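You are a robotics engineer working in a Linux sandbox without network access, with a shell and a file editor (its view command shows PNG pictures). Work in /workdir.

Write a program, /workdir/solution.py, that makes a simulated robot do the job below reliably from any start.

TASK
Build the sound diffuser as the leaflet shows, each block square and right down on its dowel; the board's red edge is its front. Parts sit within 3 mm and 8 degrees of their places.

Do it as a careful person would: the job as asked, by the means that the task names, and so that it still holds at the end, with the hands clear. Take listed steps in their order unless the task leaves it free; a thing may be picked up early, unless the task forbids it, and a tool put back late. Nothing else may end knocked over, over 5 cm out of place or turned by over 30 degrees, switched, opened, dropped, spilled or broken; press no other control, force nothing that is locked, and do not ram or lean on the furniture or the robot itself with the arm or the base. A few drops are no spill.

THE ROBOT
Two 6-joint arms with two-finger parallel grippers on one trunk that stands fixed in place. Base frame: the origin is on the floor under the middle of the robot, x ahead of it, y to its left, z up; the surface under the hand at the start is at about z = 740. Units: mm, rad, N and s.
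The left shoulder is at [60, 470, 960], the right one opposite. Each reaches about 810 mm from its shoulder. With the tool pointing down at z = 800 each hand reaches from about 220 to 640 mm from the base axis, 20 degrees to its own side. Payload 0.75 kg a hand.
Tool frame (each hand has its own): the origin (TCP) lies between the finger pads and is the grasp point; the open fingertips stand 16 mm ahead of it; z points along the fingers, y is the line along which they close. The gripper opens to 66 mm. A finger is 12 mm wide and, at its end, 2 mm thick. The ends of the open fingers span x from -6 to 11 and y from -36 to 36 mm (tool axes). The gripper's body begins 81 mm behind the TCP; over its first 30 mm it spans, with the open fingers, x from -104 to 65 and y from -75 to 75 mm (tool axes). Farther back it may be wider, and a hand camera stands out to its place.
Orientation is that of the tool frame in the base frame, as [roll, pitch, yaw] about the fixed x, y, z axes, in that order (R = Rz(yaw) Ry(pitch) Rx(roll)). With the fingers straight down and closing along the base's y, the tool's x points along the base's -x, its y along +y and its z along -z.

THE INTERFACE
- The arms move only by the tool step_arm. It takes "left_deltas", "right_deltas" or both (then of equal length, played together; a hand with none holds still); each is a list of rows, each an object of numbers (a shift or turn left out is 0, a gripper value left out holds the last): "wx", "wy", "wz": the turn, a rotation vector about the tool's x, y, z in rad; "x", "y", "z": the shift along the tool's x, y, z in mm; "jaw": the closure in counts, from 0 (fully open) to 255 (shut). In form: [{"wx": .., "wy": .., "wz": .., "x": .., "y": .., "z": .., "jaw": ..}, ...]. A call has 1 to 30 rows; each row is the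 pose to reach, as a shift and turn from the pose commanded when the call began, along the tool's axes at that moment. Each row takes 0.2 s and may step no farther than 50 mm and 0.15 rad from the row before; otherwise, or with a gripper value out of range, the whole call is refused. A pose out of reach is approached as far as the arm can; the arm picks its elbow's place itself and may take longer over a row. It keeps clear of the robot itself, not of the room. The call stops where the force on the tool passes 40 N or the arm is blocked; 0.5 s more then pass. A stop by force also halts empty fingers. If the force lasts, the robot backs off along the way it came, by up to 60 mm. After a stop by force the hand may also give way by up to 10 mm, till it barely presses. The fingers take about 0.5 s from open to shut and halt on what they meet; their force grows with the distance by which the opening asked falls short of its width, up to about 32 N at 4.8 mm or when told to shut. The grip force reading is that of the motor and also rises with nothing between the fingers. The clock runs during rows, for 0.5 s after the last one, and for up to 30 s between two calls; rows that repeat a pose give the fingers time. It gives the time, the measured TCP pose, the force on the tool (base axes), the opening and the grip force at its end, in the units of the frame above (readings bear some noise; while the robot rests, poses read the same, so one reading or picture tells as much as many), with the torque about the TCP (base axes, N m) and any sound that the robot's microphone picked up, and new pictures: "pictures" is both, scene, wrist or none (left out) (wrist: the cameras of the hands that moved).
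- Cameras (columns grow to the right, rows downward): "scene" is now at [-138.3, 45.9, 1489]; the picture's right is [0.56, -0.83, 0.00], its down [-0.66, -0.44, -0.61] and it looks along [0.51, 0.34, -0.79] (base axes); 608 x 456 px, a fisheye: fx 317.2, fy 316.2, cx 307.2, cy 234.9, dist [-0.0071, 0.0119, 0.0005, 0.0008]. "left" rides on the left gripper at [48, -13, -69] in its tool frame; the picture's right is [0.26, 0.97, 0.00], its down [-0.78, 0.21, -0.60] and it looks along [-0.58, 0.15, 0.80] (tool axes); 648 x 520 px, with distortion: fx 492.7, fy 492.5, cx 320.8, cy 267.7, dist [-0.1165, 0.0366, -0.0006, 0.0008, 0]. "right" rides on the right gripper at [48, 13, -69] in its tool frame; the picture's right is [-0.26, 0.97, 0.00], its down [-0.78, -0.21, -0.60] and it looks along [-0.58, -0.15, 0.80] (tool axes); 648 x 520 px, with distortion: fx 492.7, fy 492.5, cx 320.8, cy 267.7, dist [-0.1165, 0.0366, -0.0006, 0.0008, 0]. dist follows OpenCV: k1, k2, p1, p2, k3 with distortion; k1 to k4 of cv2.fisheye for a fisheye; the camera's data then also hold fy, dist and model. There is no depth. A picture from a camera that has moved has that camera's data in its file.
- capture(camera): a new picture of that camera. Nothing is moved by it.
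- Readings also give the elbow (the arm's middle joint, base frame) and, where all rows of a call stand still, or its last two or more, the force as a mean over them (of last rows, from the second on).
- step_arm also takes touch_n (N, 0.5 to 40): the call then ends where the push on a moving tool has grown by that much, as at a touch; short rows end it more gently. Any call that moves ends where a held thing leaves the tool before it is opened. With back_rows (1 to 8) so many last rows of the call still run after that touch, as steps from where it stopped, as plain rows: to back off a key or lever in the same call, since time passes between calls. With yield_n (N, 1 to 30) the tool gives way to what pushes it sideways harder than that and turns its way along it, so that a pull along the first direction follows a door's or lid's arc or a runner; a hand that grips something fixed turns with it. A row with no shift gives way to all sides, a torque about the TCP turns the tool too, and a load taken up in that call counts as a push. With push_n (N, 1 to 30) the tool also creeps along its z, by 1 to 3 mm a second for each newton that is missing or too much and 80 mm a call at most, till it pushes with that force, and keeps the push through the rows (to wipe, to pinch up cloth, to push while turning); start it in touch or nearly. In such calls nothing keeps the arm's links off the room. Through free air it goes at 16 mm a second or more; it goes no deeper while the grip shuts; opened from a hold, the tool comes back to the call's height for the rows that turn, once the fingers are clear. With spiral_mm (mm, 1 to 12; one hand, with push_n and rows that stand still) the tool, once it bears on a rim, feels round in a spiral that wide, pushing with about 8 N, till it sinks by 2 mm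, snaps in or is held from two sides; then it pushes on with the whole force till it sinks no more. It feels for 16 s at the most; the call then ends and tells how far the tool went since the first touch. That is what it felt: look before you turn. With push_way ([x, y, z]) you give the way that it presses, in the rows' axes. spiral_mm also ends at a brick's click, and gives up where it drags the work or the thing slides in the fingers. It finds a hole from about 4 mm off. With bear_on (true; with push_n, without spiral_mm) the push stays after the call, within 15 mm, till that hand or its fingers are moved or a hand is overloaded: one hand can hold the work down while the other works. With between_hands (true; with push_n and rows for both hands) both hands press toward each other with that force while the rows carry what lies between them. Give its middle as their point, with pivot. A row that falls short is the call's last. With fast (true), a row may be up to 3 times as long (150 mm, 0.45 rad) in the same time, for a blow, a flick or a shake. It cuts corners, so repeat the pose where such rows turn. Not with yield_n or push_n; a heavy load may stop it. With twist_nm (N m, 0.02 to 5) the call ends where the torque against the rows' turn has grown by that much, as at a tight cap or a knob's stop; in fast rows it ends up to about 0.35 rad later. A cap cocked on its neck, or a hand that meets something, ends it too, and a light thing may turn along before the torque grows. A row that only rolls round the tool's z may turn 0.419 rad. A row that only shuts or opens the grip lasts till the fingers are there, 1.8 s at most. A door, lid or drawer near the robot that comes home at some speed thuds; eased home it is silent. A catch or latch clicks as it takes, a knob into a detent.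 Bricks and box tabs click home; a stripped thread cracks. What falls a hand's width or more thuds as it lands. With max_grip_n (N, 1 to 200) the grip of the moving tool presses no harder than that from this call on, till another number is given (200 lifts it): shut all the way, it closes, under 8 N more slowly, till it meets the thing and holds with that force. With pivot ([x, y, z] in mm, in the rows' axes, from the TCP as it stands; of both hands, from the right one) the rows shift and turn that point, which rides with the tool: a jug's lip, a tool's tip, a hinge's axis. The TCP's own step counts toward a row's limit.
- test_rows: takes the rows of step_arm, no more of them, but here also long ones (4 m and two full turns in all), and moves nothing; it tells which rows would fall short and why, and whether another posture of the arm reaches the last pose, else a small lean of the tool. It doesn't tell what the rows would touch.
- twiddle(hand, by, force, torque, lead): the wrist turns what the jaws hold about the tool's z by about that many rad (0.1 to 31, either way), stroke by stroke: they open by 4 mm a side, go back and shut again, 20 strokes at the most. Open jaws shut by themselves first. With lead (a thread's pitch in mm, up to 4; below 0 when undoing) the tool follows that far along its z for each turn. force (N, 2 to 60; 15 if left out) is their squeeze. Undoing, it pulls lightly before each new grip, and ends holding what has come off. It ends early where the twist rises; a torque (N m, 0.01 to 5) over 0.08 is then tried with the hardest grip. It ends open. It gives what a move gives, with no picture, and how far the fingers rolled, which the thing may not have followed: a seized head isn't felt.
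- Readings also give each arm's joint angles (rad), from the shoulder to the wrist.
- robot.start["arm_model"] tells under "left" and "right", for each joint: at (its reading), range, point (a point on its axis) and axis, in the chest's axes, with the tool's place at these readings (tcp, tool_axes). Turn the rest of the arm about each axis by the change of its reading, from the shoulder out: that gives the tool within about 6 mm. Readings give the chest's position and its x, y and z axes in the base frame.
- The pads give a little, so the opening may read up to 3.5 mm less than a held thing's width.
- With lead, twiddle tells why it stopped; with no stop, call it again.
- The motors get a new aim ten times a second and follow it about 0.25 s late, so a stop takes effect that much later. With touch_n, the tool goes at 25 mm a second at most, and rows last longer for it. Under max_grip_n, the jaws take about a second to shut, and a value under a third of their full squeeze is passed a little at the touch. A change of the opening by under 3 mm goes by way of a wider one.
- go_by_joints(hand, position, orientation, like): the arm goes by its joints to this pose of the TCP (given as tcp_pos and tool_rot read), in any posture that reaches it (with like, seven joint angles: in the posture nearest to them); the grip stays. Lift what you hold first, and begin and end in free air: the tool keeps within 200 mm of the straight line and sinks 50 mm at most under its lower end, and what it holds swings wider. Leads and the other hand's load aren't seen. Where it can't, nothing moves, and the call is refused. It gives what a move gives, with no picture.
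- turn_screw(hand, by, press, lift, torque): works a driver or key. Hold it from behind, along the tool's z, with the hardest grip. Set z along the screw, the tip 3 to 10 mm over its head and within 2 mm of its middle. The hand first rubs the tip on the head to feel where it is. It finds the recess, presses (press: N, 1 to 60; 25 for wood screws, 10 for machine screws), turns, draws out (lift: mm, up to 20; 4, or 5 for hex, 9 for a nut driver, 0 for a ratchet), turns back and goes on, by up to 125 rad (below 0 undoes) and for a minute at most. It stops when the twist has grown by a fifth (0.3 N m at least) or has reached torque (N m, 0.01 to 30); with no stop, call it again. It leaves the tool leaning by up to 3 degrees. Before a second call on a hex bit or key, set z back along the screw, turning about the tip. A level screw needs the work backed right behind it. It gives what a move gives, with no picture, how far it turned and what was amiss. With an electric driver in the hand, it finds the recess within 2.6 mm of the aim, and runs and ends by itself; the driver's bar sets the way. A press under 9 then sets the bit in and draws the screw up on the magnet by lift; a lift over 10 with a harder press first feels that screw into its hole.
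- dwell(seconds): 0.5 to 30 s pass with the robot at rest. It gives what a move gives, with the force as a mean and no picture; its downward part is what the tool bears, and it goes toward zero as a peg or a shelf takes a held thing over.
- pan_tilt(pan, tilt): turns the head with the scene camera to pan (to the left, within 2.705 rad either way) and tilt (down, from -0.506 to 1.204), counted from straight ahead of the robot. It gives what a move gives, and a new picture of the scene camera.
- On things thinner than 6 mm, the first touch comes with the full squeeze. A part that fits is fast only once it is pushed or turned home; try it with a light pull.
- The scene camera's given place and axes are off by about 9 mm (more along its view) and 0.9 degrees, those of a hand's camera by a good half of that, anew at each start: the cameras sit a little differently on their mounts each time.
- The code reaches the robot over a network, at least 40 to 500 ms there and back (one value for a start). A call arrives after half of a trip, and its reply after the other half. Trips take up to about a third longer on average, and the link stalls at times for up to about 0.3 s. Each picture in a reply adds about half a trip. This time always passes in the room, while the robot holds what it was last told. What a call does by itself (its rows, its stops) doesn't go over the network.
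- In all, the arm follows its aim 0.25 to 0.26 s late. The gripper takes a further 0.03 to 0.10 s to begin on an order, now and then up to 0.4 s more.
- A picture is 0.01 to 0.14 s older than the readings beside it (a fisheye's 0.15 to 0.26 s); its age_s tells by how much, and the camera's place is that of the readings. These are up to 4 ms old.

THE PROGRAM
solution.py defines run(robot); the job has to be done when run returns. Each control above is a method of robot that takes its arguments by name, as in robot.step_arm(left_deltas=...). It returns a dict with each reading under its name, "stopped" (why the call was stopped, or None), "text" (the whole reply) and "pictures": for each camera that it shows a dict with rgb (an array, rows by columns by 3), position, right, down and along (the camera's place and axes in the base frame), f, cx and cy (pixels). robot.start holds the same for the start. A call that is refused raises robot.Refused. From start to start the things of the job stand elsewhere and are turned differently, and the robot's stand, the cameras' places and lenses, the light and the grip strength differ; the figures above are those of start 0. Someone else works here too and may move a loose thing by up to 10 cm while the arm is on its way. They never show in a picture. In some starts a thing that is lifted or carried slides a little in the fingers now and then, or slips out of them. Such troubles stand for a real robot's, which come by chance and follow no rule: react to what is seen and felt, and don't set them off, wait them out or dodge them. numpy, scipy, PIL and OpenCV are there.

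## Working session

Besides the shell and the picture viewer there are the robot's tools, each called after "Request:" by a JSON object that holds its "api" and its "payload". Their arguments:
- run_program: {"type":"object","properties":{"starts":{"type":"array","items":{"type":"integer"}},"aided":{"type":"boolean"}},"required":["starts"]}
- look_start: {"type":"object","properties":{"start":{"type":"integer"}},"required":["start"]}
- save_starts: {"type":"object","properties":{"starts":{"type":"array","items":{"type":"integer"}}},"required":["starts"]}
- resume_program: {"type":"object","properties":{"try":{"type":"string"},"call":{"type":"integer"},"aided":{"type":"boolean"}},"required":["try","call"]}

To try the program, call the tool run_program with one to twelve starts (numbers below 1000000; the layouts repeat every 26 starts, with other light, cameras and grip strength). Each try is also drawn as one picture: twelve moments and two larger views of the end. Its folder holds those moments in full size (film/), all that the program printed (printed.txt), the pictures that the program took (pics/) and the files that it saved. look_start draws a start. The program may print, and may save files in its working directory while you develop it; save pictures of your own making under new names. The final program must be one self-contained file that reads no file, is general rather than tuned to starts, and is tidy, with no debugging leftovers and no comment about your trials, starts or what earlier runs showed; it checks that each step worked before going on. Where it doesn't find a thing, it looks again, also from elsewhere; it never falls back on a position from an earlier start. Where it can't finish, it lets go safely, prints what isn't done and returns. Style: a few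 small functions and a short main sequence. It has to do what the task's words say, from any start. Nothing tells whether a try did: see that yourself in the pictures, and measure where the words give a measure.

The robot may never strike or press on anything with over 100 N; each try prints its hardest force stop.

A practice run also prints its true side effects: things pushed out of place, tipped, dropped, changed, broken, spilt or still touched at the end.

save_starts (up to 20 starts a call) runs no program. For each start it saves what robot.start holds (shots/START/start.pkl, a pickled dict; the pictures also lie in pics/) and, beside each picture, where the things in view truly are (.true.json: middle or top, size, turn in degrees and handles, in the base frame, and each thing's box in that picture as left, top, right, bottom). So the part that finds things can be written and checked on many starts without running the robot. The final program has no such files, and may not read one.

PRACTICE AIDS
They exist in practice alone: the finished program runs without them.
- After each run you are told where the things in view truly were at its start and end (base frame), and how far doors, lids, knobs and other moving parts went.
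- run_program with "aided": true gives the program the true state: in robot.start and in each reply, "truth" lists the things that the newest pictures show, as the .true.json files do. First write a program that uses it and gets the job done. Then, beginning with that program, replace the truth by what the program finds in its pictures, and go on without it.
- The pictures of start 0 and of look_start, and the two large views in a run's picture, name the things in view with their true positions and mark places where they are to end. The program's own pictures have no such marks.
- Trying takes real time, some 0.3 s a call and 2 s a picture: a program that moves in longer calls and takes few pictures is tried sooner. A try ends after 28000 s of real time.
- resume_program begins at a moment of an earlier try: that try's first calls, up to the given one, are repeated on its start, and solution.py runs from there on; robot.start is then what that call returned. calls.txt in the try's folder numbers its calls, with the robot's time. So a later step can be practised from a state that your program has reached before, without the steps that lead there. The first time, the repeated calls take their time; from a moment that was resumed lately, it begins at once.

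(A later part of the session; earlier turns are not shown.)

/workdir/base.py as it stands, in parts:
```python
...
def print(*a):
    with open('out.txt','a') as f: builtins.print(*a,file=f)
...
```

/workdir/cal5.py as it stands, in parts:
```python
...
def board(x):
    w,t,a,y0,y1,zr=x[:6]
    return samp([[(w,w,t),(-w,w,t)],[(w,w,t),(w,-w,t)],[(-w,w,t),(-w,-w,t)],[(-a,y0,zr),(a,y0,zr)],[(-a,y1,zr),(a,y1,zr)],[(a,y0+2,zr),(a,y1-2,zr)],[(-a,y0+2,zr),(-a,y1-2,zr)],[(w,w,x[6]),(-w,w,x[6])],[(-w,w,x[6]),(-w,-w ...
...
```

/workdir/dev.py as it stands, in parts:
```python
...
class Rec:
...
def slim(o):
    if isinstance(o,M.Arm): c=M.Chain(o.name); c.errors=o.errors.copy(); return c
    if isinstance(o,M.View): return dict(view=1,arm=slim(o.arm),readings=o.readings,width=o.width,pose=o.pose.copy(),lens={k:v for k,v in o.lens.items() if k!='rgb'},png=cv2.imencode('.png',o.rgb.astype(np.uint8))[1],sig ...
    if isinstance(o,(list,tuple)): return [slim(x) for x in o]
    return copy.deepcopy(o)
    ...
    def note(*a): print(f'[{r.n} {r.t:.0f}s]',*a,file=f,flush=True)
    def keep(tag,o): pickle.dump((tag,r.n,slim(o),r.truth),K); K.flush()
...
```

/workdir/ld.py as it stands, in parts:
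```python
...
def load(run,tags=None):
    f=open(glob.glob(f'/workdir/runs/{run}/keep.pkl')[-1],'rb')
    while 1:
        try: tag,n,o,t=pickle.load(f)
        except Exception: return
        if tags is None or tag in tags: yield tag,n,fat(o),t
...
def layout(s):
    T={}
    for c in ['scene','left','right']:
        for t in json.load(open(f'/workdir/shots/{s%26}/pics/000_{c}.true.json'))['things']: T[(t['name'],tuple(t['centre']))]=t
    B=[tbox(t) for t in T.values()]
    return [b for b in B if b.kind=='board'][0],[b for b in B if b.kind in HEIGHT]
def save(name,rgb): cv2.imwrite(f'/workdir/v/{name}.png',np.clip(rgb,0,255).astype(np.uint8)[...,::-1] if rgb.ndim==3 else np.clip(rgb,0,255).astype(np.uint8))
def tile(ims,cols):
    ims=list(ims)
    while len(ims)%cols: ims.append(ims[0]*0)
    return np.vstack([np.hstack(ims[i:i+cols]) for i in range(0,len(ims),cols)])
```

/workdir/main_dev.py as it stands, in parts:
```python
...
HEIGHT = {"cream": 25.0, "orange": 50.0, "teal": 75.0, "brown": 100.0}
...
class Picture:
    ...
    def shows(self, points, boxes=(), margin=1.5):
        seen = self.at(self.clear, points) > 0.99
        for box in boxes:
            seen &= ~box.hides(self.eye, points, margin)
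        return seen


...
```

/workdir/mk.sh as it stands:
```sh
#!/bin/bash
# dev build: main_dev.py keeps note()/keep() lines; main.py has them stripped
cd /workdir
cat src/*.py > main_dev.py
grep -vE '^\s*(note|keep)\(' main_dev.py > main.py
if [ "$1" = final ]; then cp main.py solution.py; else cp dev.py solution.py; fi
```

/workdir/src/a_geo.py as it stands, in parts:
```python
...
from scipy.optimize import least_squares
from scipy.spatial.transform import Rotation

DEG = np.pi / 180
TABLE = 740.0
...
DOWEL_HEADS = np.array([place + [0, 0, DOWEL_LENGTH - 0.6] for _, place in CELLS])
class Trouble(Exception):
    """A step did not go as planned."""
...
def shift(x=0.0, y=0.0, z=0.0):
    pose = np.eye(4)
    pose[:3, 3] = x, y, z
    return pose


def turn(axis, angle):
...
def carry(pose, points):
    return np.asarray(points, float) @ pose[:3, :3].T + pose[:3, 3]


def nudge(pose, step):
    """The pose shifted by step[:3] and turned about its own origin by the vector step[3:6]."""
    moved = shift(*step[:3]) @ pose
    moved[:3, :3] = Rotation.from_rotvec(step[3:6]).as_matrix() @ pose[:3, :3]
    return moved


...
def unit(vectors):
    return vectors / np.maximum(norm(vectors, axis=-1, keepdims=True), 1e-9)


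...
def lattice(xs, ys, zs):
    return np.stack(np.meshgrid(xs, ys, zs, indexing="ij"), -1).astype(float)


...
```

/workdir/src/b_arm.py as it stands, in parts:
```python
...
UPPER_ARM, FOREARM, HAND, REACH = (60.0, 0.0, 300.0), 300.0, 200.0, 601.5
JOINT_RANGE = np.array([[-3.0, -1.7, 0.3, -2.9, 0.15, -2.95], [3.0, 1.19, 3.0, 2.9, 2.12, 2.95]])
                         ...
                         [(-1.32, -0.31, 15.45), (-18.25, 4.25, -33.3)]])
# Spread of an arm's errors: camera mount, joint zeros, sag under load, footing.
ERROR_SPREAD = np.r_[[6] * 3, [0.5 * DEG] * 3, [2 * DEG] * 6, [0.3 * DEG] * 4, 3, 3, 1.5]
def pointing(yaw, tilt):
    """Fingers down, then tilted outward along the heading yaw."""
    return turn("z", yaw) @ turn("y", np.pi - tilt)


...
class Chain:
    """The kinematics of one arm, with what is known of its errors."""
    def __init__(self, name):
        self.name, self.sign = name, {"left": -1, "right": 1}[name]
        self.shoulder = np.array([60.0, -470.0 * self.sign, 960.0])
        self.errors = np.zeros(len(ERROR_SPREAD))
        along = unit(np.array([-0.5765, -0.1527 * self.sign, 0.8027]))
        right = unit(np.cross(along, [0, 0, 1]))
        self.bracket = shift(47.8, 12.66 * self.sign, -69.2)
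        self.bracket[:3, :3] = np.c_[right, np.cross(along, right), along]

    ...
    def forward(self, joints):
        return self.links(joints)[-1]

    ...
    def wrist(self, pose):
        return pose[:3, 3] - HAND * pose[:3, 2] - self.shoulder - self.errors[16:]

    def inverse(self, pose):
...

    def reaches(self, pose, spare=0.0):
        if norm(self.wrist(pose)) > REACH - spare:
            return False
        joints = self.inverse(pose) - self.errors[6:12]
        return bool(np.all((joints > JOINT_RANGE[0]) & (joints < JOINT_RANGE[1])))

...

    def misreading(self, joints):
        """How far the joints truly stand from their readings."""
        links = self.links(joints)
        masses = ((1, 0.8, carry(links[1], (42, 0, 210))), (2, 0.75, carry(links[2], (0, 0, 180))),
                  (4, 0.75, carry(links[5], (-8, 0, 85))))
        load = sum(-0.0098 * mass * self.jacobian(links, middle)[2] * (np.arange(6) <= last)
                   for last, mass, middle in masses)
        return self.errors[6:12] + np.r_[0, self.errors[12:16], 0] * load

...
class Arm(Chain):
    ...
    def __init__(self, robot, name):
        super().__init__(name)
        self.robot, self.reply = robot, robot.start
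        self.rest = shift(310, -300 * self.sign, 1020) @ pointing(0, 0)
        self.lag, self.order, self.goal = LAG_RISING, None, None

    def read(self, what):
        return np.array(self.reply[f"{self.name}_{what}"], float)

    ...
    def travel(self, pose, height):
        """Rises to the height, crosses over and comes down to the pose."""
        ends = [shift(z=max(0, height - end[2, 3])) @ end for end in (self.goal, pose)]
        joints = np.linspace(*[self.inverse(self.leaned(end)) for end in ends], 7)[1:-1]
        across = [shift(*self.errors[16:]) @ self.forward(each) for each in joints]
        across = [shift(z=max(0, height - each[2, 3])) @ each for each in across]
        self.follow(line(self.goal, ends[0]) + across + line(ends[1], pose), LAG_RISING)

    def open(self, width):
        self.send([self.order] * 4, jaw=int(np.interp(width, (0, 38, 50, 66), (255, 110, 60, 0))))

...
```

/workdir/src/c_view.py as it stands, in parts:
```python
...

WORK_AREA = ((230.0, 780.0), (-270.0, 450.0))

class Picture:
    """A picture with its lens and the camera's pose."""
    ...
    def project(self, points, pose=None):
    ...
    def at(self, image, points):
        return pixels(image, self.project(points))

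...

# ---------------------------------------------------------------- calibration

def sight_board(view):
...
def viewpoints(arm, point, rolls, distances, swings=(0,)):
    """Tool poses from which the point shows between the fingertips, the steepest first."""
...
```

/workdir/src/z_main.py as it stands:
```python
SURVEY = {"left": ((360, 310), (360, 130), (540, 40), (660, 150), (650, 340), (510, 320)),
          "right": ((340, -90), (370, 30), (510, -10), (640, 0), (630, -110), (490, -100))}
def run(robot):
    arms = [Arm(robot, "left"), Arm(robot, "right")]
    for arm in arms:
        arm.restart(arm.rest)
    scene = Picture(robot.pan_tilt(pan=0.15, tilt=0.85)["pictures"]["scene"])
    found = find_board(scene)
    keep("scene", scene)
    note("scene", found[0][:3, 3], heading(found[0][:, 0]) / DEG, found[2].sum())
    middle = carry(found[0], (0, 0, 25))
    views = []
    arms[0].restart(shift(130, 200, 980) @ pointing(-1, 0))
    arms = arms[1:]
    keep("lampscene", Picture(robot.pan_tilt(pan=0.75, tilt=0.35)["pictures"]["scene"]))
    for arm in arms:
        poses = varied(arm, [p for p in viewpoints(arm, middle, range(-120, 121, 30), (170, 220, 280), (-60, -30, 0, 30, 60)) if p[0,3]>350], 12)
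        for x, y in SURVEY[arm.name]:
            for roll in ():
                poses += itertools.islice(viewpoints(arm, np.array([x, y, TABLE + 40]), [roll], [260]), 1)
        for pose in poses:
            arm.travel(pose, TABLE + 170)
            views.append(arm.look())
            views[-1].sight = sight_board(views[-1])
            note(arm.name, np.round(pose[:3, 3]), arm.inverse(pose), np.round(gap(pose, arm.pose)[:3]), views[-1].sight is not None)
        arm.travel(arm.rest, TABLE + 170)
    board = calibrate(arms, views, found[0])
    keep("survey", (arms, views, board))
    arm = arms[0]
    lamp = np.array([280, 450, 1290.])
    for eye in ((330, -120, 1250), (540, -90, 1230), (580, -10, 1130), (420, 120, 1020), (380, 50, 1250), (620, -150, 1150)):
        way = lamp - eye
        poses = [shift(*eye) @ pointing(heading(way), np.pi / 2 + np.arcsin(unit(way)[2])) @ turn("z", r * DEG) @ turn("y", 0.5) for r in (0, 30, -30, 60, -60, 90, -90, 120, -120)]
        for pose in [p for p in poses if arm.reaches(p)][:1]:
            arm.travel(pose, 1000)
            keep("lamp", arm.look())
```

View /workdir/v/m.png

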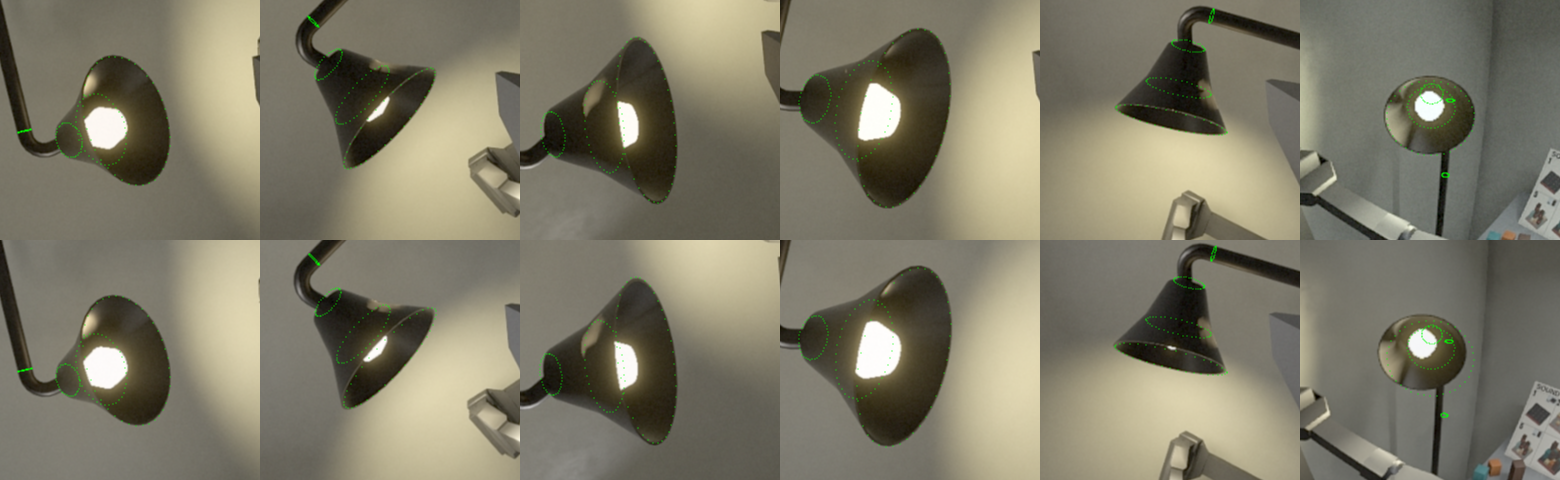

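```bash
cd /workdir
python3 - <<'EOF'
s=open('/workdir/src/b_arm.py').read()
a=s.index("    def reaches(");b=s.index("    def misreading(")
s=s[:a]+'''    def lamp_gap(self, pose):
        """How far the arm stays from the lamp."""
        links = self.links(self.inverse(pose))
        return cdist(np.r_[carry(links[2], FOREARM_BALLS), carry(pose, HAND_BALLS)], self.lamp).min() - BALL

    def reaches(self, pose, spare=0.0):
        if norm(self.wrist(pose)) > REACH - spare:
            return False
        joints = self.inverse(pose) - self.errors[6:12]
        return (np.all((joints > JOINT_RANGE[0]) & (joints < JOINT_RANGE[1]))
                and self.lamp_gap(pose) > self.lamp_margin)

    def leaned(self, pose):
        """The pose, leaned as far as it takes to reach it and to keep the arm off the lamp."""
        for _ in range(90):
            way = pose[:3, 3] - self.shoulder
            if norm(self.wrist(pose)) <= REACH:
                if self.lamp_gap(pose) > self.lamp_margin - 2:
                    return pose
                way = np.array([-way[1], way[0], 0])
            pose = nudge(pose, np.r_[0, 0, 0, unit(np.cross(pose[:3, 2], way)) * DEG])
        raise Trouble("a place is out of reach")

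'''+s[b:]
s=s.replace("        self.errors = np.zeros(len(ERROR_SPREAD))\n","        self.errors = np.zeros(len(ERROR_SPREAD))\n        self.lamp, self.lamp_margin = np.full((1, 3), np.inf), 45.0\n")
s=s.replace("shift(310, -300 * self.sign, 1020) @ pointing(0, 0)","shift(220, -280 * self.sign, 1000) @ pointing(0.6 * self.sign, 0)")
s=s.replace("# Spread of an arm's",'''# Balls that fill the forearm and the hand's body.
BALL = 21.0
FOREARM_BALLS = lattice([0], [-30, 0, 30], np.arange(-25, 330, 25)).reshape(-1, 3)
HAND_BALLS = np.array([(-88, 0, -120), (0, 58, -95), (0, -58, -95), (48, 0, -80), (-45, 0, -180)])
# Spread of an arm's''')
s=s.replace("for end in ends], 7)[1:-1]","for end in ends], 12)[1:-1]")
open('/workdir/src/b_arm.py','w').write(s)
s=open('/workdir/src/a_geo.py').read()
s=s.replace("from scipy.spatial.transform","from scipy.spatial.distance import cdist\nfrom scipy.spatial.transform")
open('/workdir/src/a_geo.py','w').write(s)
s=open('/workdir/src/c_view.py').read()
s=s.replace('''# ---------------------------------------------------------------- calibration
''','''def find_lamp(picture):
    """Points on the floor lamp, whose shade hangs over the left elbow, by the shade's rim; or None."""
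    angles = np.arange(0, 360, 7.5) * DEG
    rings = [carry(turn("z", 36.5 * DEG) @ turn("y", -7.5 * DEG),
                   np.c_[np.full(len(angles), depth), radius * np.cos(angles), radius * np.sin(angles)])
             for depth, radius in ((0, 84), (25, 67), (50, 52), (85, 40), (116, 25))]
    slope = np.sqrt(ndimage.gaussian_gradient_magnitude(np.log(picture.rgb[..., 2] + 10), 1.5))
    middle = np.array([310.0, 425.0, SHADE_HEIGHT])
    for step, count in ((5, 24), (1, 6)):
        ticks = np.arange(-count, count + 1) * step
        places = middle + lattice(ticks, ticks, ticks[abs(ticks) < 45]).reshape(-1, 1, 3)
        score = picture.at(slope, places + rings[0]).mean(1)
        middle = places[score.argmax(), 0]
    note("lamp", middle, score.max())
    pole = lattice([148.5], [55.5], np.arange(-500, 20, 20)).reshape(-1, 3)
    return np.vstack(rings + [pole]) + [*middle[:2], SHADE_HEIGHT] if score.max() > 0.2 else None


# ---------------------------------------------------------------- calibration
''').replace("WORK_AREA = ((230.0, 780.0), (-270.0, 450.0))","WORK_AREA = ((230.0, 780.0), (-270.0, 480.0))\nSHADE_HEIGHT = 1302.0")
open('/workdir/src/c_view.py','w').write(s)
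s=open('/workdir/z_survey.py').read()
s=s.replace("pan=0.15, tilt=0.85","pan=0.3, tilt=0.75").replace("    views = []\n","    views = []\n    arms[0].lamp = find_lamp(scene)\n")
s=s.replace("[roll], [260]), 1)","[roll], [260, 210], (0, 45, 90)), 1)")
s=s.replace('''    keep("survey"''','''    rays = unit(np.array([found[1][found[2]].mean(0), carry(board.pose, DOWEL_HEADS[found[2]]).mean(0)]) - scene.eye)
    scene.pose = nudge(scene.pose, np.r_[0, 0, 0, np.cross(*rays)])
    arms[0].lamp = find_lamp(scene)
    scene.rgb = Picture(robot.capture(camera="scene")["pictures"]["scene"]).rgb
    find_lamp(scene)
    keep("scene", scene)
    keep("survey"''')
open('/workdir/src/z_main.py','w').write(s)
s=open('/workdir/dev.py').read()
s=s.replace("c.errors=o.errors.copy();","c.errors=o.errors.copy(); c.lamp=o.lamp; c.lamp_margin=o.lamp_margin;")
open('/workdir/dev.py','w').write(s)
EOF
./mk.sh; cat > t1.py <<'EOF'
from ld import *
import time
M.note=print
LP={}
for d in sorted(glob.glob('runs/008*')):
    S=next(load(d[5:],('scene',)))[2]; t=time.time(); print(d,end=' '); L=find_lamp(S); LP[int(d.split('start')[1])]=L
print(time.time()-t)
M.note=lambda *a:0
for s in (5,12):
    arm=Chain('left'); arm.lamp=LP[s]; board,_=layout(s); t=time.time()
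    P=list(viewpoints(arm, board.middle+[0,0,16], range(-120, 121, 30), (170, 220, 280), (-60, -30, 0, 30, 60)))
    print(len(P),time.time()-t,arm.lamp_gap(shift(220, 280, 1000) @ pointing(-0.6, 0)))
    poses=[]
    for x, y in SURVEY[arm.name]:
        for roll in (-35, 35):
            poses += itertools.islice(viewpoints(arm, np.array([x, y, TABLE + 40]), [roll], [260,210],(0,45,90)), 1)
    for p in poses: print(np.round(p[:3,3]),p[:3,2],arm.inverse(p),round(arm.lamp_gap(p)))
# overlay balls
S=next(load('010_start7',('lampscene',)));n=S[1];S=S[2]
r=pickle.load(open('runs/010_start7/rec.pkl','rb'))[n-1][2]; q=np.delete(r['left_joint angles'],2); l=arm.links(q)
im=cv2.resize(255*(S.rgb/255)**.6,None,fx=3,fy=3)
for p in np.r_[carry(l[2],FOREARM_BALLS),carry(l[6],HAND_BALLS)]:
    cv2.circle(im,tuple((S.project(p)*3+1).astype(int)),int(3*317*21/norm(p-S.eye)),(0,255,0))
save('m',im[750:,400:1400])
EOF
python3 t1.py
```

```text
runs/008_start10 lamp [ 314.  396. 1291.] 0.40162465
runs/008_start12 lamp [ 321.  419. 1287.] 0.5138016
runs/008_start16 lamp [ 260.  421. 1285.] 0.33555043
runs/008_start2 lamp [ 250.  416. 1288.] 0.45217666
runs/008_start21 lamp [ 311.  419. 1310.] 0.50592035
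runs/008_start3 lamp [ 244.  417. 1312.] 0.4639379
runs/008_start5 lamp [ 242.  462. 1316.] 0.5273135
runs/008_start6 lamp [ 254.  419. 1308.] 0.46616057
runs/008_start7 lamp [ 299.  403. 1318.] 0.46440315
runs/008_start9 lamp [ 257.  427. 1302.] 0.46450368
0.2998619079589844
439 0.3191499710083008 90.39118699433017
[332. 272. 996.] [ 0.28 -0.26 -0.92] [ 0.6  -0.29  2.14  0.07  0.9   2.17] 47
[295. 340. 989.] [-0.02  0.2  -0.98] [ 0.62 -0.18  2.02 -0.16  1.43 -0.45] 46
[ 370.  129. 1001.] [-0.49 -0.01 -0.87] [0.69 0.65 0.87 0.36 1.99 0.51] 86
[ 369.  133. 1051.] [-0.45 -0.17 -0.87] [0.65 0.53 0.91 0.46 1.94 0.84] 62
[ 449.   42. 1035.] [ 0.04 -0.37 -0.93] [0.75 0.63 0.76 0.25 1.46 1.32] 93
[ 448.  116. 1023.] [ 0.12  0.12 -0.99] [ 0.8   0.66  0.71 -0.17  1.77 -0.57] 107
[ 557.  213. 1022.] [-0.06 -0.39 -0.92] [0.34 0.73 0.62 0.4  1.69 0.4 ] 69
[ 527.  216. 1007.] [ 0.19  0.09 -0.98] [ 0.57  0.55  0.96 -0.18  1.51 -0.52] 51
[478. 238. 963.] [ 0.58 -0.07 -0.81] [ 0.63  0.13  1.86 -0.5   0.64  1.93] 49
[ 528.  257. 1007.] [ 0.02  0.21 -0.98] [ 0.5   0.67  0.75 -0.2   1.8   0.44] 64
[ 519.  324. 1001.] [-0.42 -0.25 -0.87] [0.17 0.78 0.64 0.38 2.08 0.55] 54
[ 491.  322. 1000.] [-0.27  0.27 -0.92] [ 0.39  0.64  0.86 -0.16  2.   -0.6 ] 45
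312 0.24100828170776367 125.7092320097604
[ 326.  261. 1044.] [ 0.28 -0.26 -0.92] [ 0.64 -0.31  2.    0.04  1.06  2.24] 58
[ 366.  302. 1001.] [-0.32  0.36 -0.87] [ 0.58  0.3   1.45 -0.14  1.88 -0.57] 48
[ 370.  129. 1001.] [-0.49 -0.01 -0.87] [0.69 0.65 0.87 0.36 1.99 0.51] 96
[ 369.  133. 1051.] [-0.45 -0.17 -0.87] [0.65 0.53 0.91 0.46 1.94 0.84] 67
[ 449.   42. 1035.] [ 0.04 -0.37 -0.93] [0.75 0.63 0.76 0.25 1.46 1.32] 104
[ 448.  116. 1023.] [ 0.12  0.12 -0.99] [ 0.8   0.66  0.71 -0.17  1.77 -0.57] 120
[ 557.  213. 1022.] [-0.06 -0.39 -0.92] [0.34 0.73 0.62 0.4  1.69 0.4 ] 48
[ 527.  216. 1007.] [ 0.19  0.09 -0.98] [ 0.57  0.55  0.96 -0.18  1.51 -0.52] 52
[478. 238. 963.] [ 0.58 -0.07 -0.81] [ 0.63  0.13  1.86 -0.5   0.64  1.93] 75
[ 528.  257. 1007.] [ 0.02  0.21 -0.98] [ 0.5   0.67  0.75 -0.2   1.8   0.44] 54
[ 373.  259. 1006.] [ 0.38 -0.22 -0.9 ] [ 0.61 -0.2   2.04 -0.05  0.84  1.56] 64
[ 476.  205. 1023.] [-0.16  0.06 -0.99] [0.55 0.67 0.69 0.03 1.95 1.21] 60
```

View /workdir/v/m.png

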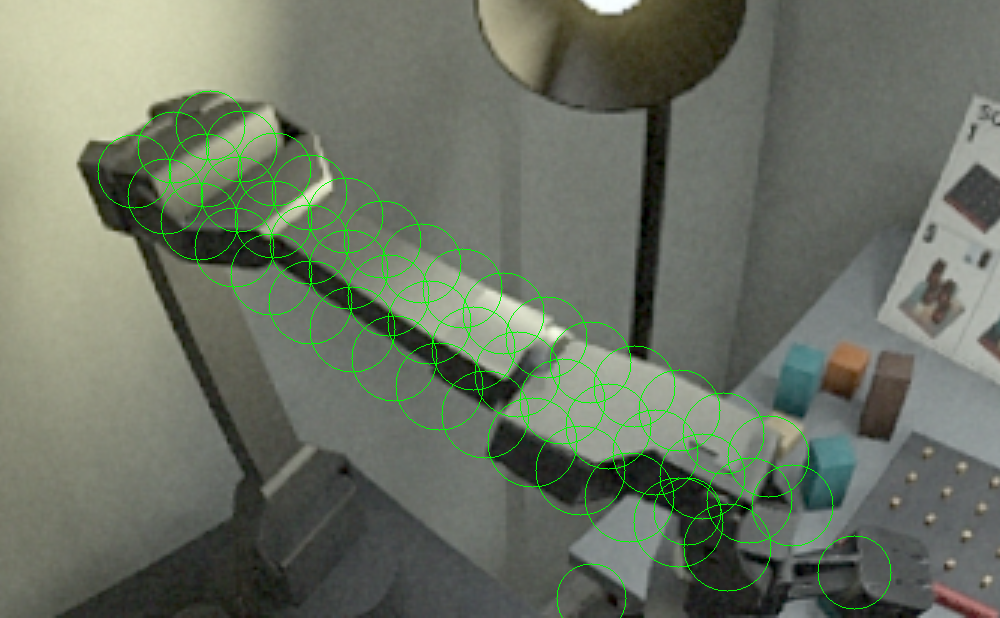

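```bash
cd /workdir && python3 - <<'EOF'
s=open('/workdir/src/b_arm.py').read()
a=s.index("# Balls that");b=s.index("# Spread of an arm's")
s=s[:a]+'''# Balls that fill the upper arm, the two halves of the forearm and the hand's body, by link.
BALL = 21.0
BALLS = {1: lattice([0, 30], [-25, 0, 25], [250, 275, 300]),
         2: lattice([0], [-28, 0, 28], np.arange(0, 200, 25)),
         3: lattice([0], [-20, 0, 20], np.arange(-100, 1, 25)),
         6: np.array([(-88, 0, -120), (0, 58, -95), (0, -58, -95), (48, 0, -80), (-45, 0, -180)])}
'''+s[b:]
s=s.replace("return cdist(np.r_[carry(links[2], FOREARM_BALLS), carry(pose, HAND_BALLS)], self.lamp).min() - BALL","""middles = np.vstack([carry(links[k], balls.reshape(-1, 3)) for k, balls in BALLS.items()])
        return cdist(middles, self.lamp).min() - BALL""")
open('/workdir/src/b_arm.py','w').write(s)
EOF
./mk.sh; cat > t1.py <<'EOF'
from ld import *
for d in sorted(glob.glob('runs/008*')):
    S=next(load(d[5:],('scene',)))[2]; arm=Chain('left'); arm.lamp=find_lamp(S)
    L=pickle.load(open(d+'/rec.pkl','rb'));s=int(d.split('start')[1])
    st=pickle.load(open(f'/workdir/shots/{s}/start.pkl','rb'))
    print(s,[round(arm.lamp_gap(arm.forward(np.delete(r['left_joint angles'],2)))) for r in [st]+[x[2] for x in L if x[0]=='step_arm']])
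print([np.round(pickle.load(open(f'/workdir/shots/{s}/start.pkl','rb'))['left_joint angles'][0],2).item() for s in range(23)])
EOF
python3 t1.py
```

```text
10 [-1, 119, 125, 50, 122, -13, 20]
12 [57, 113, 71, 87, 41, 173, 144, 43, 142, 16, 3]
16 [38, 52, 90, -15, 0]
2 [-4, 35, 73, 77, -14, -7]
21 [7, 71, 44, -11, 163, 177, 6, 56, 125, 141, -11, 30, 61, 132, 43, 110, 40, 50, 17]
3 [-6, 24, 64, -10, -11]
5 [16, 101, 102, 74, -11]
6 [32, 35, 68, 75, -15]
7 [49, 107, 111, 42, 109, -10, 148, -1, 10]
9 [45, 36, 83, -9, -10]
[0.69, 0.56, 0.58, 0.57, 0.71, 0.48, 0.7, 0.71, 0.7, 0.73, 0.47, 0.67, 0.61, 0.46, 0.65, 0.59, 0.67, 0.58, 0.41, 0.88, 0.69, 0.4, 0.69]
```

Request:
{"api": "run_program", "payload": {"starts": [3,5,7,10,12,21], "aided": true}}

```text
start 3: the program ran to its end; ended at 277 s after 126 calls; force stops 0; side effects: none; picture: runs/011_start3/film.png
truly, at the start (base frame, mm): dowelled board middle [512.0, 137.0, 755.0], turned -90.0 degrees; short cream block middle [358.0, 242.0, 752.0], turned -98.0 degrees; short cream block middle [302.0, 47.0, 752.0], turned -102.0 degrees; short cream block middle [354.0, -75.0, 752.0], turned -70.0 degrees; short cream block middle [287.0, 316.0, 752.0], turned -119.0 degrees; teal block middle [364.0, 157.0, 777.0], turned -80.0 degrees; teal block middle [305.0, 108.0, 777.0], turned -92.0 degrees; orange block middle [548.0, 0.0, 765.0], turned -78.0 degrees; teal block middle [548.0, 350.0, 777.0], turned -95.0 degrees; teal block middle [419.0, 264.0, 777.0], turned -80.0 degrees; tall brown block middle [477.0, -4.0, 790.0], turned -68.0 degrees; orange block middle [429.0, -124.0, 765.0], turned -57.0 degrees; orange block middle [492.0, 293.0, 765.0], turned 176.0 degrees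; tall brown block middle [640.0, 177.0, 790.0], turned -84.0 degrees; tall brown block middle [614.0, -9.0, 790.0], turned -69.0 degrees; tall brown block middle [607.0, -88.0, 790.0], turned -91.0 degrees
truly, at the end (base frame, mm): dowelled board middle [512.0, 137.0, 755.0], turned -90.0 degrees; short cream block middle [358.0, 242.0, 752.0], turned -98.0 degrees; short cream block middle [302.0, 47.0, 752.0], turned -102.0 degrees; short cream block middle [354.0, -75.0, 752.0], turned -70.0 degrees; short cream block middle [287.0, 316.0, 752.0], turned -119.0 degrees; teal block middle [364.0, 157.0, 777.0], turned -80.0 degrees; teal block middle [305.0, 108.0, 777.0], turned -92.0 degrees; orange block middle [548.0, 0.0, 765.0], turned -78.0 degrees; teal block middle [548.0, 350.0, 777.0], turned -95.0 degrees; teal block middle [419.0, 264.0, 777.0], turned -80.0 degrees; tall brown block middle [477.0, -4.0, 790.0], turned -68.0 degrees; orange block middle [429.0, -124.0, 765.0], turned -57.0 degrees; orange block middle [492.0, 293.0, 765.0], turned 176.0 degrees; tall brown block middle [640.0, 177.0, 790.0], turned -84.0 degrees; tall brown block middle [614.0, -9.0, 790.0], turned -69.0 degrees; tall brown block middle [607.0, -88.0, 790.0], turned -91.0 degrees

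start 5: the program ran to its end; ended at 268 s after 133 calls; force stops 0; side effects: none; picture: runs/011_start5/film.png
truly, at the start (base frame, mm): dowelled board middle [384.0, 172.0, 755.0], turned -6.0 degrees; short cream block middle [363.0, 317.0, 752.0], turned -116.0 degrees; short cream block middle [300.0, 34.0, 752.0], turned -89.0 degrees; short cream block middle [330.0, -49.0, 752.0], turned -90.0 degrees; short cream block middle [396.0, 397.0, 752.0], turned -96.0 degrees; teal block middle [433.0, 324.0, 777.0], turned -91.0 degrees; teal block middle [387.0, 33.0, 777.0], turned -96.0 degrees; orange block middle [398.0, -29.0, 765.0], turned -82.0 degrees; teal block middle [483.0, 387.0, 777.0], turned -96.0 degrees; teal block middle [614.0, 289.0, 777.0], turned -111.0 degrees; tall brown block middle [569.0, 110.0, 790.0], turned -131.0 degrees; orange block middle [515.0, -26.0, 765.0], turned -85.0 degrees; orange block middle [545.0, 351.0, 765.0], turned -86.0 degrees; tall brown block middle [540.0, 260.0, 790.0], turned -66.0 degrees; tall brown block middle [573.0, 36.0, 790.0], turned -112.0 degrees; tall brown block middle [609.0, -130.0, 790.0], turned 142.0 degrees
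truly, at the end (base frame, mm): dowelled board middle [384.0, 172.0, 755.0], turned -6.0 degrees; short cream block middle [363.0, 317.0, 752.0], turned -116.0 degrees; short cream block middle [300.0, 34.0, 752.0], turned -89.0 degrees; short cream block middle [330.0, -49.0, 752.0], turned -90.0 degrees; short cream block middle [396.0, 397.0, 752.0], turned -96.0 degrees; teal block middle [433.0, 324.0, 777.0], turned -91.0 degrees; teal block middle [387.0, 33.0, 777.0], turned -96.0 degrees; orange block middle [398.0, -29.0, 765.0], turned -82.0 degrees; teal block middle [483.0, 387.0, 777.0], turned -96.0 degrees; teal block middle [614.0, 289.0, 777.0], turned -111.0 degrees; tall brown block middle [569.0, 110.0, 790.0], turned -131.0 degrees; orange block middle [515.0, -26.0, 765.0], turned -85.0 degrees; orange block middle [545.0, 351.0, 765.0], turned -86.0 degrees; tall brown block middle [540.0, 260.0, 790.0], turned -66.0 degrees; tall brown block middle [573.0, 36.0, 790.0], turned -112.0 degrees; tall brown block middle [609.0, -130.0, 790.0], turned 142.0 degrees

start 7: the program ran to its end; ended at 323 s after 132 calls; force stops 0; side effects: none; picture: runs/011_start7/film.png
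truly, at the start (base frame, mm): dowelled board middle [530.0, 130.0, 755.0], turned -90.0 degrees; short cream block middle [366.0, 256.0, 752.0], turned -106.0 degrees; short cream block middle [377.0, -1.0, 752.0], turned -73.0 degrees; short cream block middle [367.0, -136.0, 752.0], turned -71.0 degrees; short cream block middle [532.0, 338.0, 752.0], turned -93.0 degrees; teal block middle [390.0, 177.0, 777.0], turned 157.0 degrees; teal block middle [469.0, -25.0, 777.0], turned -87.0 degrees; orange block middle [476.0, -93.0, 765.0], turned -89.0 degrees; teal block middle [594.0, 354.0, 777.0], turned -79.0 degrees; teal block middle [495.0, 264.0, 777.0], turned 133.0 degrees; tall brown block middle [530.0, -20.0, 790.0], turned -149.0 degrees; orange block middle [558.0, -121.0, 765.0], turned -118.0 degrees; orange block middle [652.0, 322.0, 765.0], turned -86.0 degrees; tall brown block middle [616.0, 260.0, 790.0], turned -71.0 degrees; tall brown block middle [679.0, 23.0, 790.0], turned -96.0 degrees; tall brown block middle [650.0, -115.0, 790.0], turned -114.0 degrees
truly, at the end (base frame, mm): dowelled board middle [530.0, 130.0, 755.0], turned -90.0 degrees; short cream block middle [366.0, 256.0, 752.0], turned -106.0 degrees; short cream block middle [377.0, -1.0, 752.0], turned -73.0 degrees; short cream block middle [367.0, -136.0, 752.0], turned -71.0 degrees; short cream block middle [532.0, 338.0, 752.0], turned -93.0 degrees; teal block middle [390.0, 177.0, 777.0], turned 157.0 degrees; teal block middle [469.0, -25.0, 777.0], turned -87.0 degrees; orange block middle [476.0, -93.0, 765.0], turned -89.0 degrees; teal block middle [594.0, 354.0, 777.0], turned -79.0 degrees; teal block middle [495.0, 264.0, 777.0], turned 133.0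 degrees; tall brown block middle [530.0, -20.0, 790.0], turned -149.0 degrees; orange block middle [558.0, -121.0, 765.0], turned -118.0 degrees; orange block middle [652.0, 322.0, 765.0], turned -86.0 degrees; tall brown block middle [616.0, 260.0, 790.0], turned -71.0 degrees; tall brown block middle [679.0, 23.0, 790.0], turned -96.0 degrees; tall brown block middle [650.0, -115.0, 790.0], turned -114.0 degrees

start 10: the program ran to its end; ended at 266 s after 132 calls; force stops 0; side effects: none; picture: runs/011_start10/film.png
truly, at the start (base frame, mm): dowelled board middle [526.0, 124.0, 755.0], turned -87.0 degrees; short cream block middle [386.0, 266.0, 752.0], turned -93.0 degrees; short cream block middle [373.0, 19.0, 752.0], turned 50.0 degrees; short cream block middle [401.0, -91.0, 752.0], turned 54.0 degrees; short cream block middle [473.0, 335.0, 752.0], turned -73.0 degrees; teal block middle [443.0, 275.0, 777.0], turned -93.0 degrees; teal block middle [454.0, -19.0, 777.0], turned -111.0 degrees; orange block middle [470.0, -116.0, 765.0], turned -102.0 degrees; teal block middle [541.0, 337.0, 777.0], turned -84.0 degrees; teal block middle [543.0, 262.0, 777.0], turned 20.0 degrees; tall brown block middle [527.0, -24.0, 790.0], turned -124.0 degrees; orange block middle [551.0, -119.0, 765.0], turned -65.0 degrees; orange block middle [623.0, 347.0, 765.0], turned -79.0 degrees; tall brown block middle [632.0, 280.0, 790.0], turned -124.0 degrees; tall brown block middle [627.0, -7.0, 790.0], turned -86.0 degrees; tall brown block middle [617.0, -85.0, 790.0], turned -85.0 degrees
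truly, at the end (base frame, mm): dowelled board middle [526.0, 124.0, 755.0], turned -87.0 degrees; short cream block middle [386.0, 266.0, 752.0], turned -93.0 degrees; short cream block middle [373.0, 19.0, 752.0], turned 50.0 degrees; short cream block middle [401.0, -91.0, 752.0], turned 54.0 degrees; short cream block middle [473.0, 335.0, 752.0], turned -73.0 degrees; teal block middle [443.0, 275.0, 777.0], turned -93.0 degrees; teal block middle [454.0, -19.0, 777.0], turned -111.0 degrees; orange block middle [470.0, -116.0, 765.0], turned -102.0 degrees; teal block middle [541.0, 337.0, 777.0], turned -84.0 degrees; teal block middle [543.0, 262.0, 777.0], turned 20.0 degrees; tall brown block middle [527.0, -24.0, 790.0], turned -124.0 degrees; orange block middle [551.0, -119.0, 765.0], turned -65.0 degrees; orange block middle [623.0, 347.0, 765.0], turned -79.0 degrees; tall brown block middle [632.0, 280.0, 790.0], turned -124.0 degrees; tall brown block middle [627.0, -7.0, 790.0], turned -86.0 degrees; tall brown block middle [617.0, -85.0, 790.0], turned -85.0 degrees

start 12: the program ran to its end; ended at 315 s after 134 calls; force stops 0; side effects: none; picture: runs/011_start12/film.png
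truly, at the start (base frame, mm): dowelled board middle [543.0, 118.0, 755.0], turned -88.0 degrees; short cream block middle [338.0, 204.0, 752.0], turned -30.0 degrees; short cream block middle [391.0, 79.0, 752.0], turned 104.0 degrees; short cream block middle [366.0, -52.0, 752.0], turned -121.0 degrees; short cream block middle [441.0, 332.0, 752.0], turned -69.0 degrees; teal block middle [406.0, 178.0, 777.0], turned -68.0 degrees; teal block middle [462.0, -29.0, 777.0], turned -92.0 degrees; orange block middle [480.0, -122.0, 765.0], turned -76.0 degrees; teal block middle [527.0, 337.0, 777.0], turned -85.0 degrees; teal block middle [445.0, 263.0, 777.0], turned -71.0 degrees; tall brown block middle [548.0, -26.0, 790.0], turned -67.0 degrees; orange block middle [546.0, -102.0, 765.0], turned -89.0 degrees; orange block middle [621.0, 380.0, 765.0], turned -89.0 degrees; tall brown block middle [610.0, 288.0, 790.0], turned -76.0 degrees; tall brown block middle [636.0, -16.0, 790.0], turned -60.0 degrees; tall brown block middle [608.0, -97.0, 790.0], turned -82.0 degrees
truly, at the end (base frame, mm): dowelled board middle [543.0, 118.0, 755.0], turned -88.0 degrees; short cream block middle [338.0, 204.0, 752.0], turned -30.0 degrees; short cream block middle [391.0, 79.0, 752.0], turned 104.0 degrees; short cream block middle [366.0, -52.0, 752.0], turned -121.0 degrees; short cream block middle [441.0, 332.0, 752.0], turned -69.0 degrees; teal block middle [406.0, 178.0, 777.0], turned -68.0 degrees; teal block middle [462.0, -29.0, 777.0], turned -92.0 degrees; orange block middle [480.0, -122.0, 765.0], turned -76.0 degrees; teal block middle [527.0, 337.0, 777.0], turned -85.0 degrees; teal block middle [445.0, 263.0, 777.0], turned -71.0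 degrees; tall brown block middle [548.0, -26.0, 790.0], turned -67.0 degrees; orange block middle [546.0, -102.0, 765.0], turned -89.0 degrees; orange block middle [621.0, 380.0, 765.0], turned -89.0 degrees; tall brown block middle [610.0, 288.0, 790.0], turned -76.0 degrees; tall brown block middle [636.0, -16.0, 790.0], turned -60.0 degrees; tall brown block middle [608.0, -97.0, 790.0], turned -82.0 degrees

start 21: the program ran to its end; ended at 325 s after 132 calls; force stops 0; side effects: none; picture: runs/011_start21/film.png
truly, at the start (base frame, mm): dowelled board middle [538.0, 120.0, 755.0], turned -88.0 degrees; short cream block middle [402.0, 284.0, 752.0], turned 70.0 degrees; short cream block middle [395.0, -4.0, 752.0], turned -118.0 degrees; short cream block middle [371.0, -95.0, 752.0], turned -50.0 degrees; short cream block middle [467.0, 325.0, 752.0], turned -107.0 degrees; teal block middle [348.0, 190.0, 777.0], turned -87.0 degrees; teal block middle [359.0, 110.0, 777.0], turned -66.0 degrees; orange block middle [465.0, -32.0, 765.0], turned -105.0 degrees; teal block middle [585.0, 377.0, 777.0], turned -83.0 degrees; teal block middle [509.0, 258.0, 777.0], turned -115.0 degrees; tall brown block middle [539.0, -29.0, 790.0], turned -99.0 degrees; orange block middle [479.0, -102.0, 765.0], turned -108.0 degrees; orange block middle [667.0, 367.0, 765.0], turned 47.0 degrees; tall brown block middle [656.0, 279.0, 790.0], turned -48.0 degrees; tall brown block middle [671.0, -16.0, 790.0], turned -93.0 degrees; tall brown block middle [657.0, -104.0, 790.0], turned -66.0 degrees
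truly, at the end (base frame, mm): dowelled board middle [538.0, 120.0, 755.0], turned -88.0 degrees; short cream block middle [402.0, 284.0, 752.0], turned 70.0 degrees; short cream block middle [395.0, -4.0, 752.0], turned -118.0 degrees; short cream block middle [371.0, -95.0, 752.0], turned -50.0 degrees; short cream block middle [467.0, 325.0, 752.0], turned -107.0 degrees; teal block middle [348.0, 190.0, 777.0], turned -87.0 degrees; teal block middle [359.0, 110.0, 777.0], turned -66.0 degrees; orange block middle [465.0, -32.0, 765.0], turned -105.0 degrees; teal block middle [585.0, 377.0, 777.0], turned -83.0 degrees; teal block middle [509.0, 258.0, 777.0], turned -115.0 degrees; tall brown block middle [539.0, -29.0, 790.0], turned -99.0 degrees; orange block middle [479.0, -102.0, 765.0], turned -108.0 degrees; orange block middle [667.0, 367.0, 765.0], turned 47.0 degrees; tall brown block middle [656.0, 279.0, 790.0], turned -48.0 degrees; tall brown block middle [671.0, -16.0, 790.0], turned -93.0 degrees; tall brown block middle [657.0, -104.0, 790.0], turned -66.0 degrees
```

```bash
cd /workdir; for d in runs/011*; do echo $d; grep -E "calibrated|REPLY|Trace|Error|lamp|real" $d/out.txt | cut -c1-90; done
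```

```text
runs/011_start10
[3 5s] lamp [ 322.  403. 1291.] 0.45705745
[131 254s] calibrated 24 42 16 [0.93 1.03 0.83 0.91 1.09 0.51] 0.13 [-0.5 -0.4  0.5 -0.2 -
[131 254s] lamp [ 314.  411. 1292.] 0.45481038
[132 254s] lamp [ 315.  410. 1293.] 0.45538473
[132 254s] real 193 cpu 20
runs/011_start12
[3 6s] lamp [ 322.  423. 1288.] 0.48983845
[133 304s] calibrated 23 42 18 [0.78 0.91 1.04 1.13 1.38 0.69] 0.11 [-0.2  0.4 -0.   0.3 -
[133 304s] lamp [ 325.  421. 1285.] 0.48696104
[134 304s] lamp [ 324.  421. 1284.] 0.48441577
[134 304s] real 208 cpu 18
runs/011_start21
[3 6s] lamp [ 312.  421. 1313.] 0.49193034
[131 314s] calibrated 21 42 16 [0.99 0.87 0.68 1.03 0.88 0.76] 0.12 [ 1.  -0.1 -0.   0.7 -
[131 314s] lamp [ 309.  417. 1302.] 0.48708883
[132 314s] lamp [ 308.  417. 1301.] 0.4842255
[132 314s] real 219 cpu 17
runs/011_start3
[3 5s] lamp [ 244.  416. 1311.] 0.4838449
[125 267s] calibrated 21 40 16 [1.36 0.96 1.76 1.07 1.23 0.68] 0.11 [-0.1 -0.2 -0.5  0.2  
[125 267s] lamp [ 243.  412. 1310.] 0.48319778
[126 267s] lamp [ 242.  413. 1309.] 0.4865121
[126 267s] real 194 cpu 18
runs/011_start5
[3 5s] lamp [ 243.  463. 1314.] 0.51844645
[132 258s] calibrated 21 42 17 [0.74 0.86 0.98 0.91 1.4  0.61] 0.09 [-0.   0.1  0.5 -1.1  
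[132 258s] lamp [ 244.  456. 1310.] 0.5178633
[133 258s] lamp [ 245.  455. 1309.] 0.5163504
[133 258s] real 191 cpu 18
runs/011_start7
[3 6s] lamp [ 297.  401. 1318.] 0.42445096
[131 312s] calibrated 22 42 15 [0.99 0.97 0.82 0.87 1.15 0.77] 0.09 [-0.4  1.2  1.  -0.1 -
[131 312s] lamp [ 293.  403. 1315.] 0.42508268
[132 312s] lamp [ 294.  402. 1316.] 0.4320344
[132 312s] real 214 cpu 18
```

```bash
cd /workdir
cat > t1.py <<'EOF'
from ld import *
im=np.zeros((6,2,360,420,3),np.float32)
COL=dict(cream=(255,255,0),orange=(255,60,0),teal=(0,255,255),brown=(255,0,255),table=(150,150,150),board=(60,60,255),paper=(0,255,0))
for i,s in enumerate((3,5,7,10,12,21)):
    _,_,(arms,views,board),_=next(load(f'011_start{s}',('survey',)))
    tb,B=layout(s); G=board.pose@inv(tb.pose)
    for b in B: b.pose=shift(*(board.middle-tb.middle))@b.pose
    D={k:[] for k in COL}; W=[]
    for v in views:
        g=lattice(np.arange(310,680,10),np.arange(-70,390,10),[740]).reshape(-1,3); g=g[v.shows(g,B+[board],5)]
        if len(g)<30: continue
        w=np.median(v.at(v.rgb,g),0); W.append(w); rgb=(cv2.GaussianBlur(v.rgb,(0,0),1.5)+2)/(w+2)
        D['table'].append(v.at(rgb,g)[::5])
        g=carry(board.pose,lattice(np.arange(-80,81,40),np.arange(-40,81,10),[18]).reshape(-1,3)); D['board'].append(v.at(rgb,g[v.shows(g,B,5)]))
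        g=lattice([790],np.arange(-30,300,10),[860,880]).reshape(-1,3); D['paper'].append(v.at(rgb,g[v.shows(g,B,5)]))
        for b in B:
            g=carry(b.frame,lattice([-12,0,12],[-12,0,12],np.linspace(-1,1,4)*(b.half[2]-6)).reshape(-1,3)); D[b.kind].append(v.at(rgb,g[v.shows(g,[o for o in B+[board] if o is not b],5)]))
    W=np.array(W); print(s,'white L',W[:15].mean(0),W[:15,1].min(),W[:15,1].max(),np.log(W[:15,0]/W[:15,2]).std().round(3),'R',W[-15:].mean(0),board.middle-tb.middle)
    for k in COL:
        L=np.log(np.vstack(D[k])); a=L[:,0]-L[:,1]; b=L[:,1]-L[:,2]; c=L[:,0]
        for j,y in enumerate((300-b*200,100-c*70)):
            im[i,j,np.clip(y,0,359).astype(int),np.clip(230+a*150,0,419).astype(int)]=COL[k]
        if k in HEIGHT: print('   ',k,*[np.percentile(x,[3,50,97]) for x in (a,b,c)])
save('m',tile(im.transpose(1,0,2,3,4)[:,:4].reshape(-1,360,420,3),4))
EOF
python3 t1.py
```

```text
3 white L [110.55 112.63 105.88] 99.703125 128.02734 0.006 R [99.69 98.59 90.23] [ 2.2 -1.7  0. ]
    cream [0.12 0.15 0.17] [0.26 0.31 0.34] [-0.23  0.42  0.66]
    orange [0.56 0.61 0.69] [0.55 0.64 0.93] [-0.89  0.32  0.6 ]
    teal [-0.78 -0.67 -0.54] [-0.04 -0.02  0.03] [-1.93 -1.15 -0.56]
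    brown [0.26 0.34 0.45] [0.15 0.24 0.44] [-1.79 -0.85 -0.1 ]
5 white L [120.75 113.31 101.25] 101.61377 121.410645 0.003 R [118.05 116.57 106.49] [ 2.77 -2.03  0.  ]
    cream [0.12 0.14 0.17] [0.25 0.31 0.37] [-0.55  0.39  0.63]
    orange [0.56 0.6  0.67] [0.55 0.66 0.91] [-0.99  0.21  0.52]
    teal [-0.77 -0.64 -0.5 ] [-0.03 -0.02  0.09] [-2.18 -1.25 -0.55]
    brown [0.26 0.34 0.42] [0.16 0.26 0.41] [-1.69 -1.   -0.2 ]
7 white L [105.06 109.72 105.22] 92.06836 128.1123 0.005 R [103.77 103.34  95.65] [-2.2  -3.28  0.  ]
    cream [0.13 0.15 0.18] [0.25 0.3  0.36] [-0.57  0.47  0.63]
    orange [0.57 0.61 0.69] [0.55 0.63 0.83] [-1.1   0.31  0.6 ]
    teal [-0.84 -0.68 -0.55] [-0.03 -0.02  0.07] [-2.24 -1.23 -0.56]
    brown [0.26 0.35 0.43] [0.16 0.26 0.42] [-1.88 -0.97 -0.14]
10 white L [113.07 115.03 104.31] 91.4375 127.34375 0.004 R [118.01 121.5  113.04] [-0.54  4.79  0.  ]
    cream [0.11 0.15 0.18] [0.24 0.29 0.36] [-0.54  0.43  0.6 ]
    orange [0.54 0.61 0.67] [0.55 0.64 0.89] [-0.84  0.23  0.57]
    teal [-0.76 -0.65 -0.54] [-0.03 -0.02  0.07] [-2.06 -1.18 -0.54]
    brown [0.25 0.34 0.44] [0.16 0.24 0.46] [-1.89 -0.91 -0.12]
12 white L [102.68 100.39  94.65] 89.73633 117.77344 0.006 R [90.03 88.85 83.17] [ 1.38 -1.21  0.  ]
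    cream [0.12 0.14 0.17] [0.25 0.3  0.36] [-0.37  0.5   0.68]
    orange [0.57 0.62 0.69] [0.57 0.67 0.89] [-0.82  0.34  0.59]
    teal [-0.8  -0.67 -0.55] [-0.03 -0.02  0.08] [-2.06 -1.12 -0.53]
    brown [0.27 0.37 0.5 ] [0.16 0.27 0.45] [-1.88 -0.91 -0.09]
21 white L [106.83 110.96 113.45] 97.01758 128.00781 0.006 R [105.46 107.64 107.3 ] [ 8.2 -2.2  0. ]
    cream [0.13 0.15 0.18] [0.26 0.3  0.34] [-0.37  0.47  0.64]
    orange [0.57 0.62 0.71] [0.54 0.64 0.86] [-0.82  0.27  0.59]
    teal [-0.82 -0.68 -0.55] [-0.03 -0.02  0.05] [-2.1  -1.17 -0.6 ]
    brown [0.26 0.34 0.46] [0.16 0.24 0.38] [-1.69 -0.91 -0.12]
```

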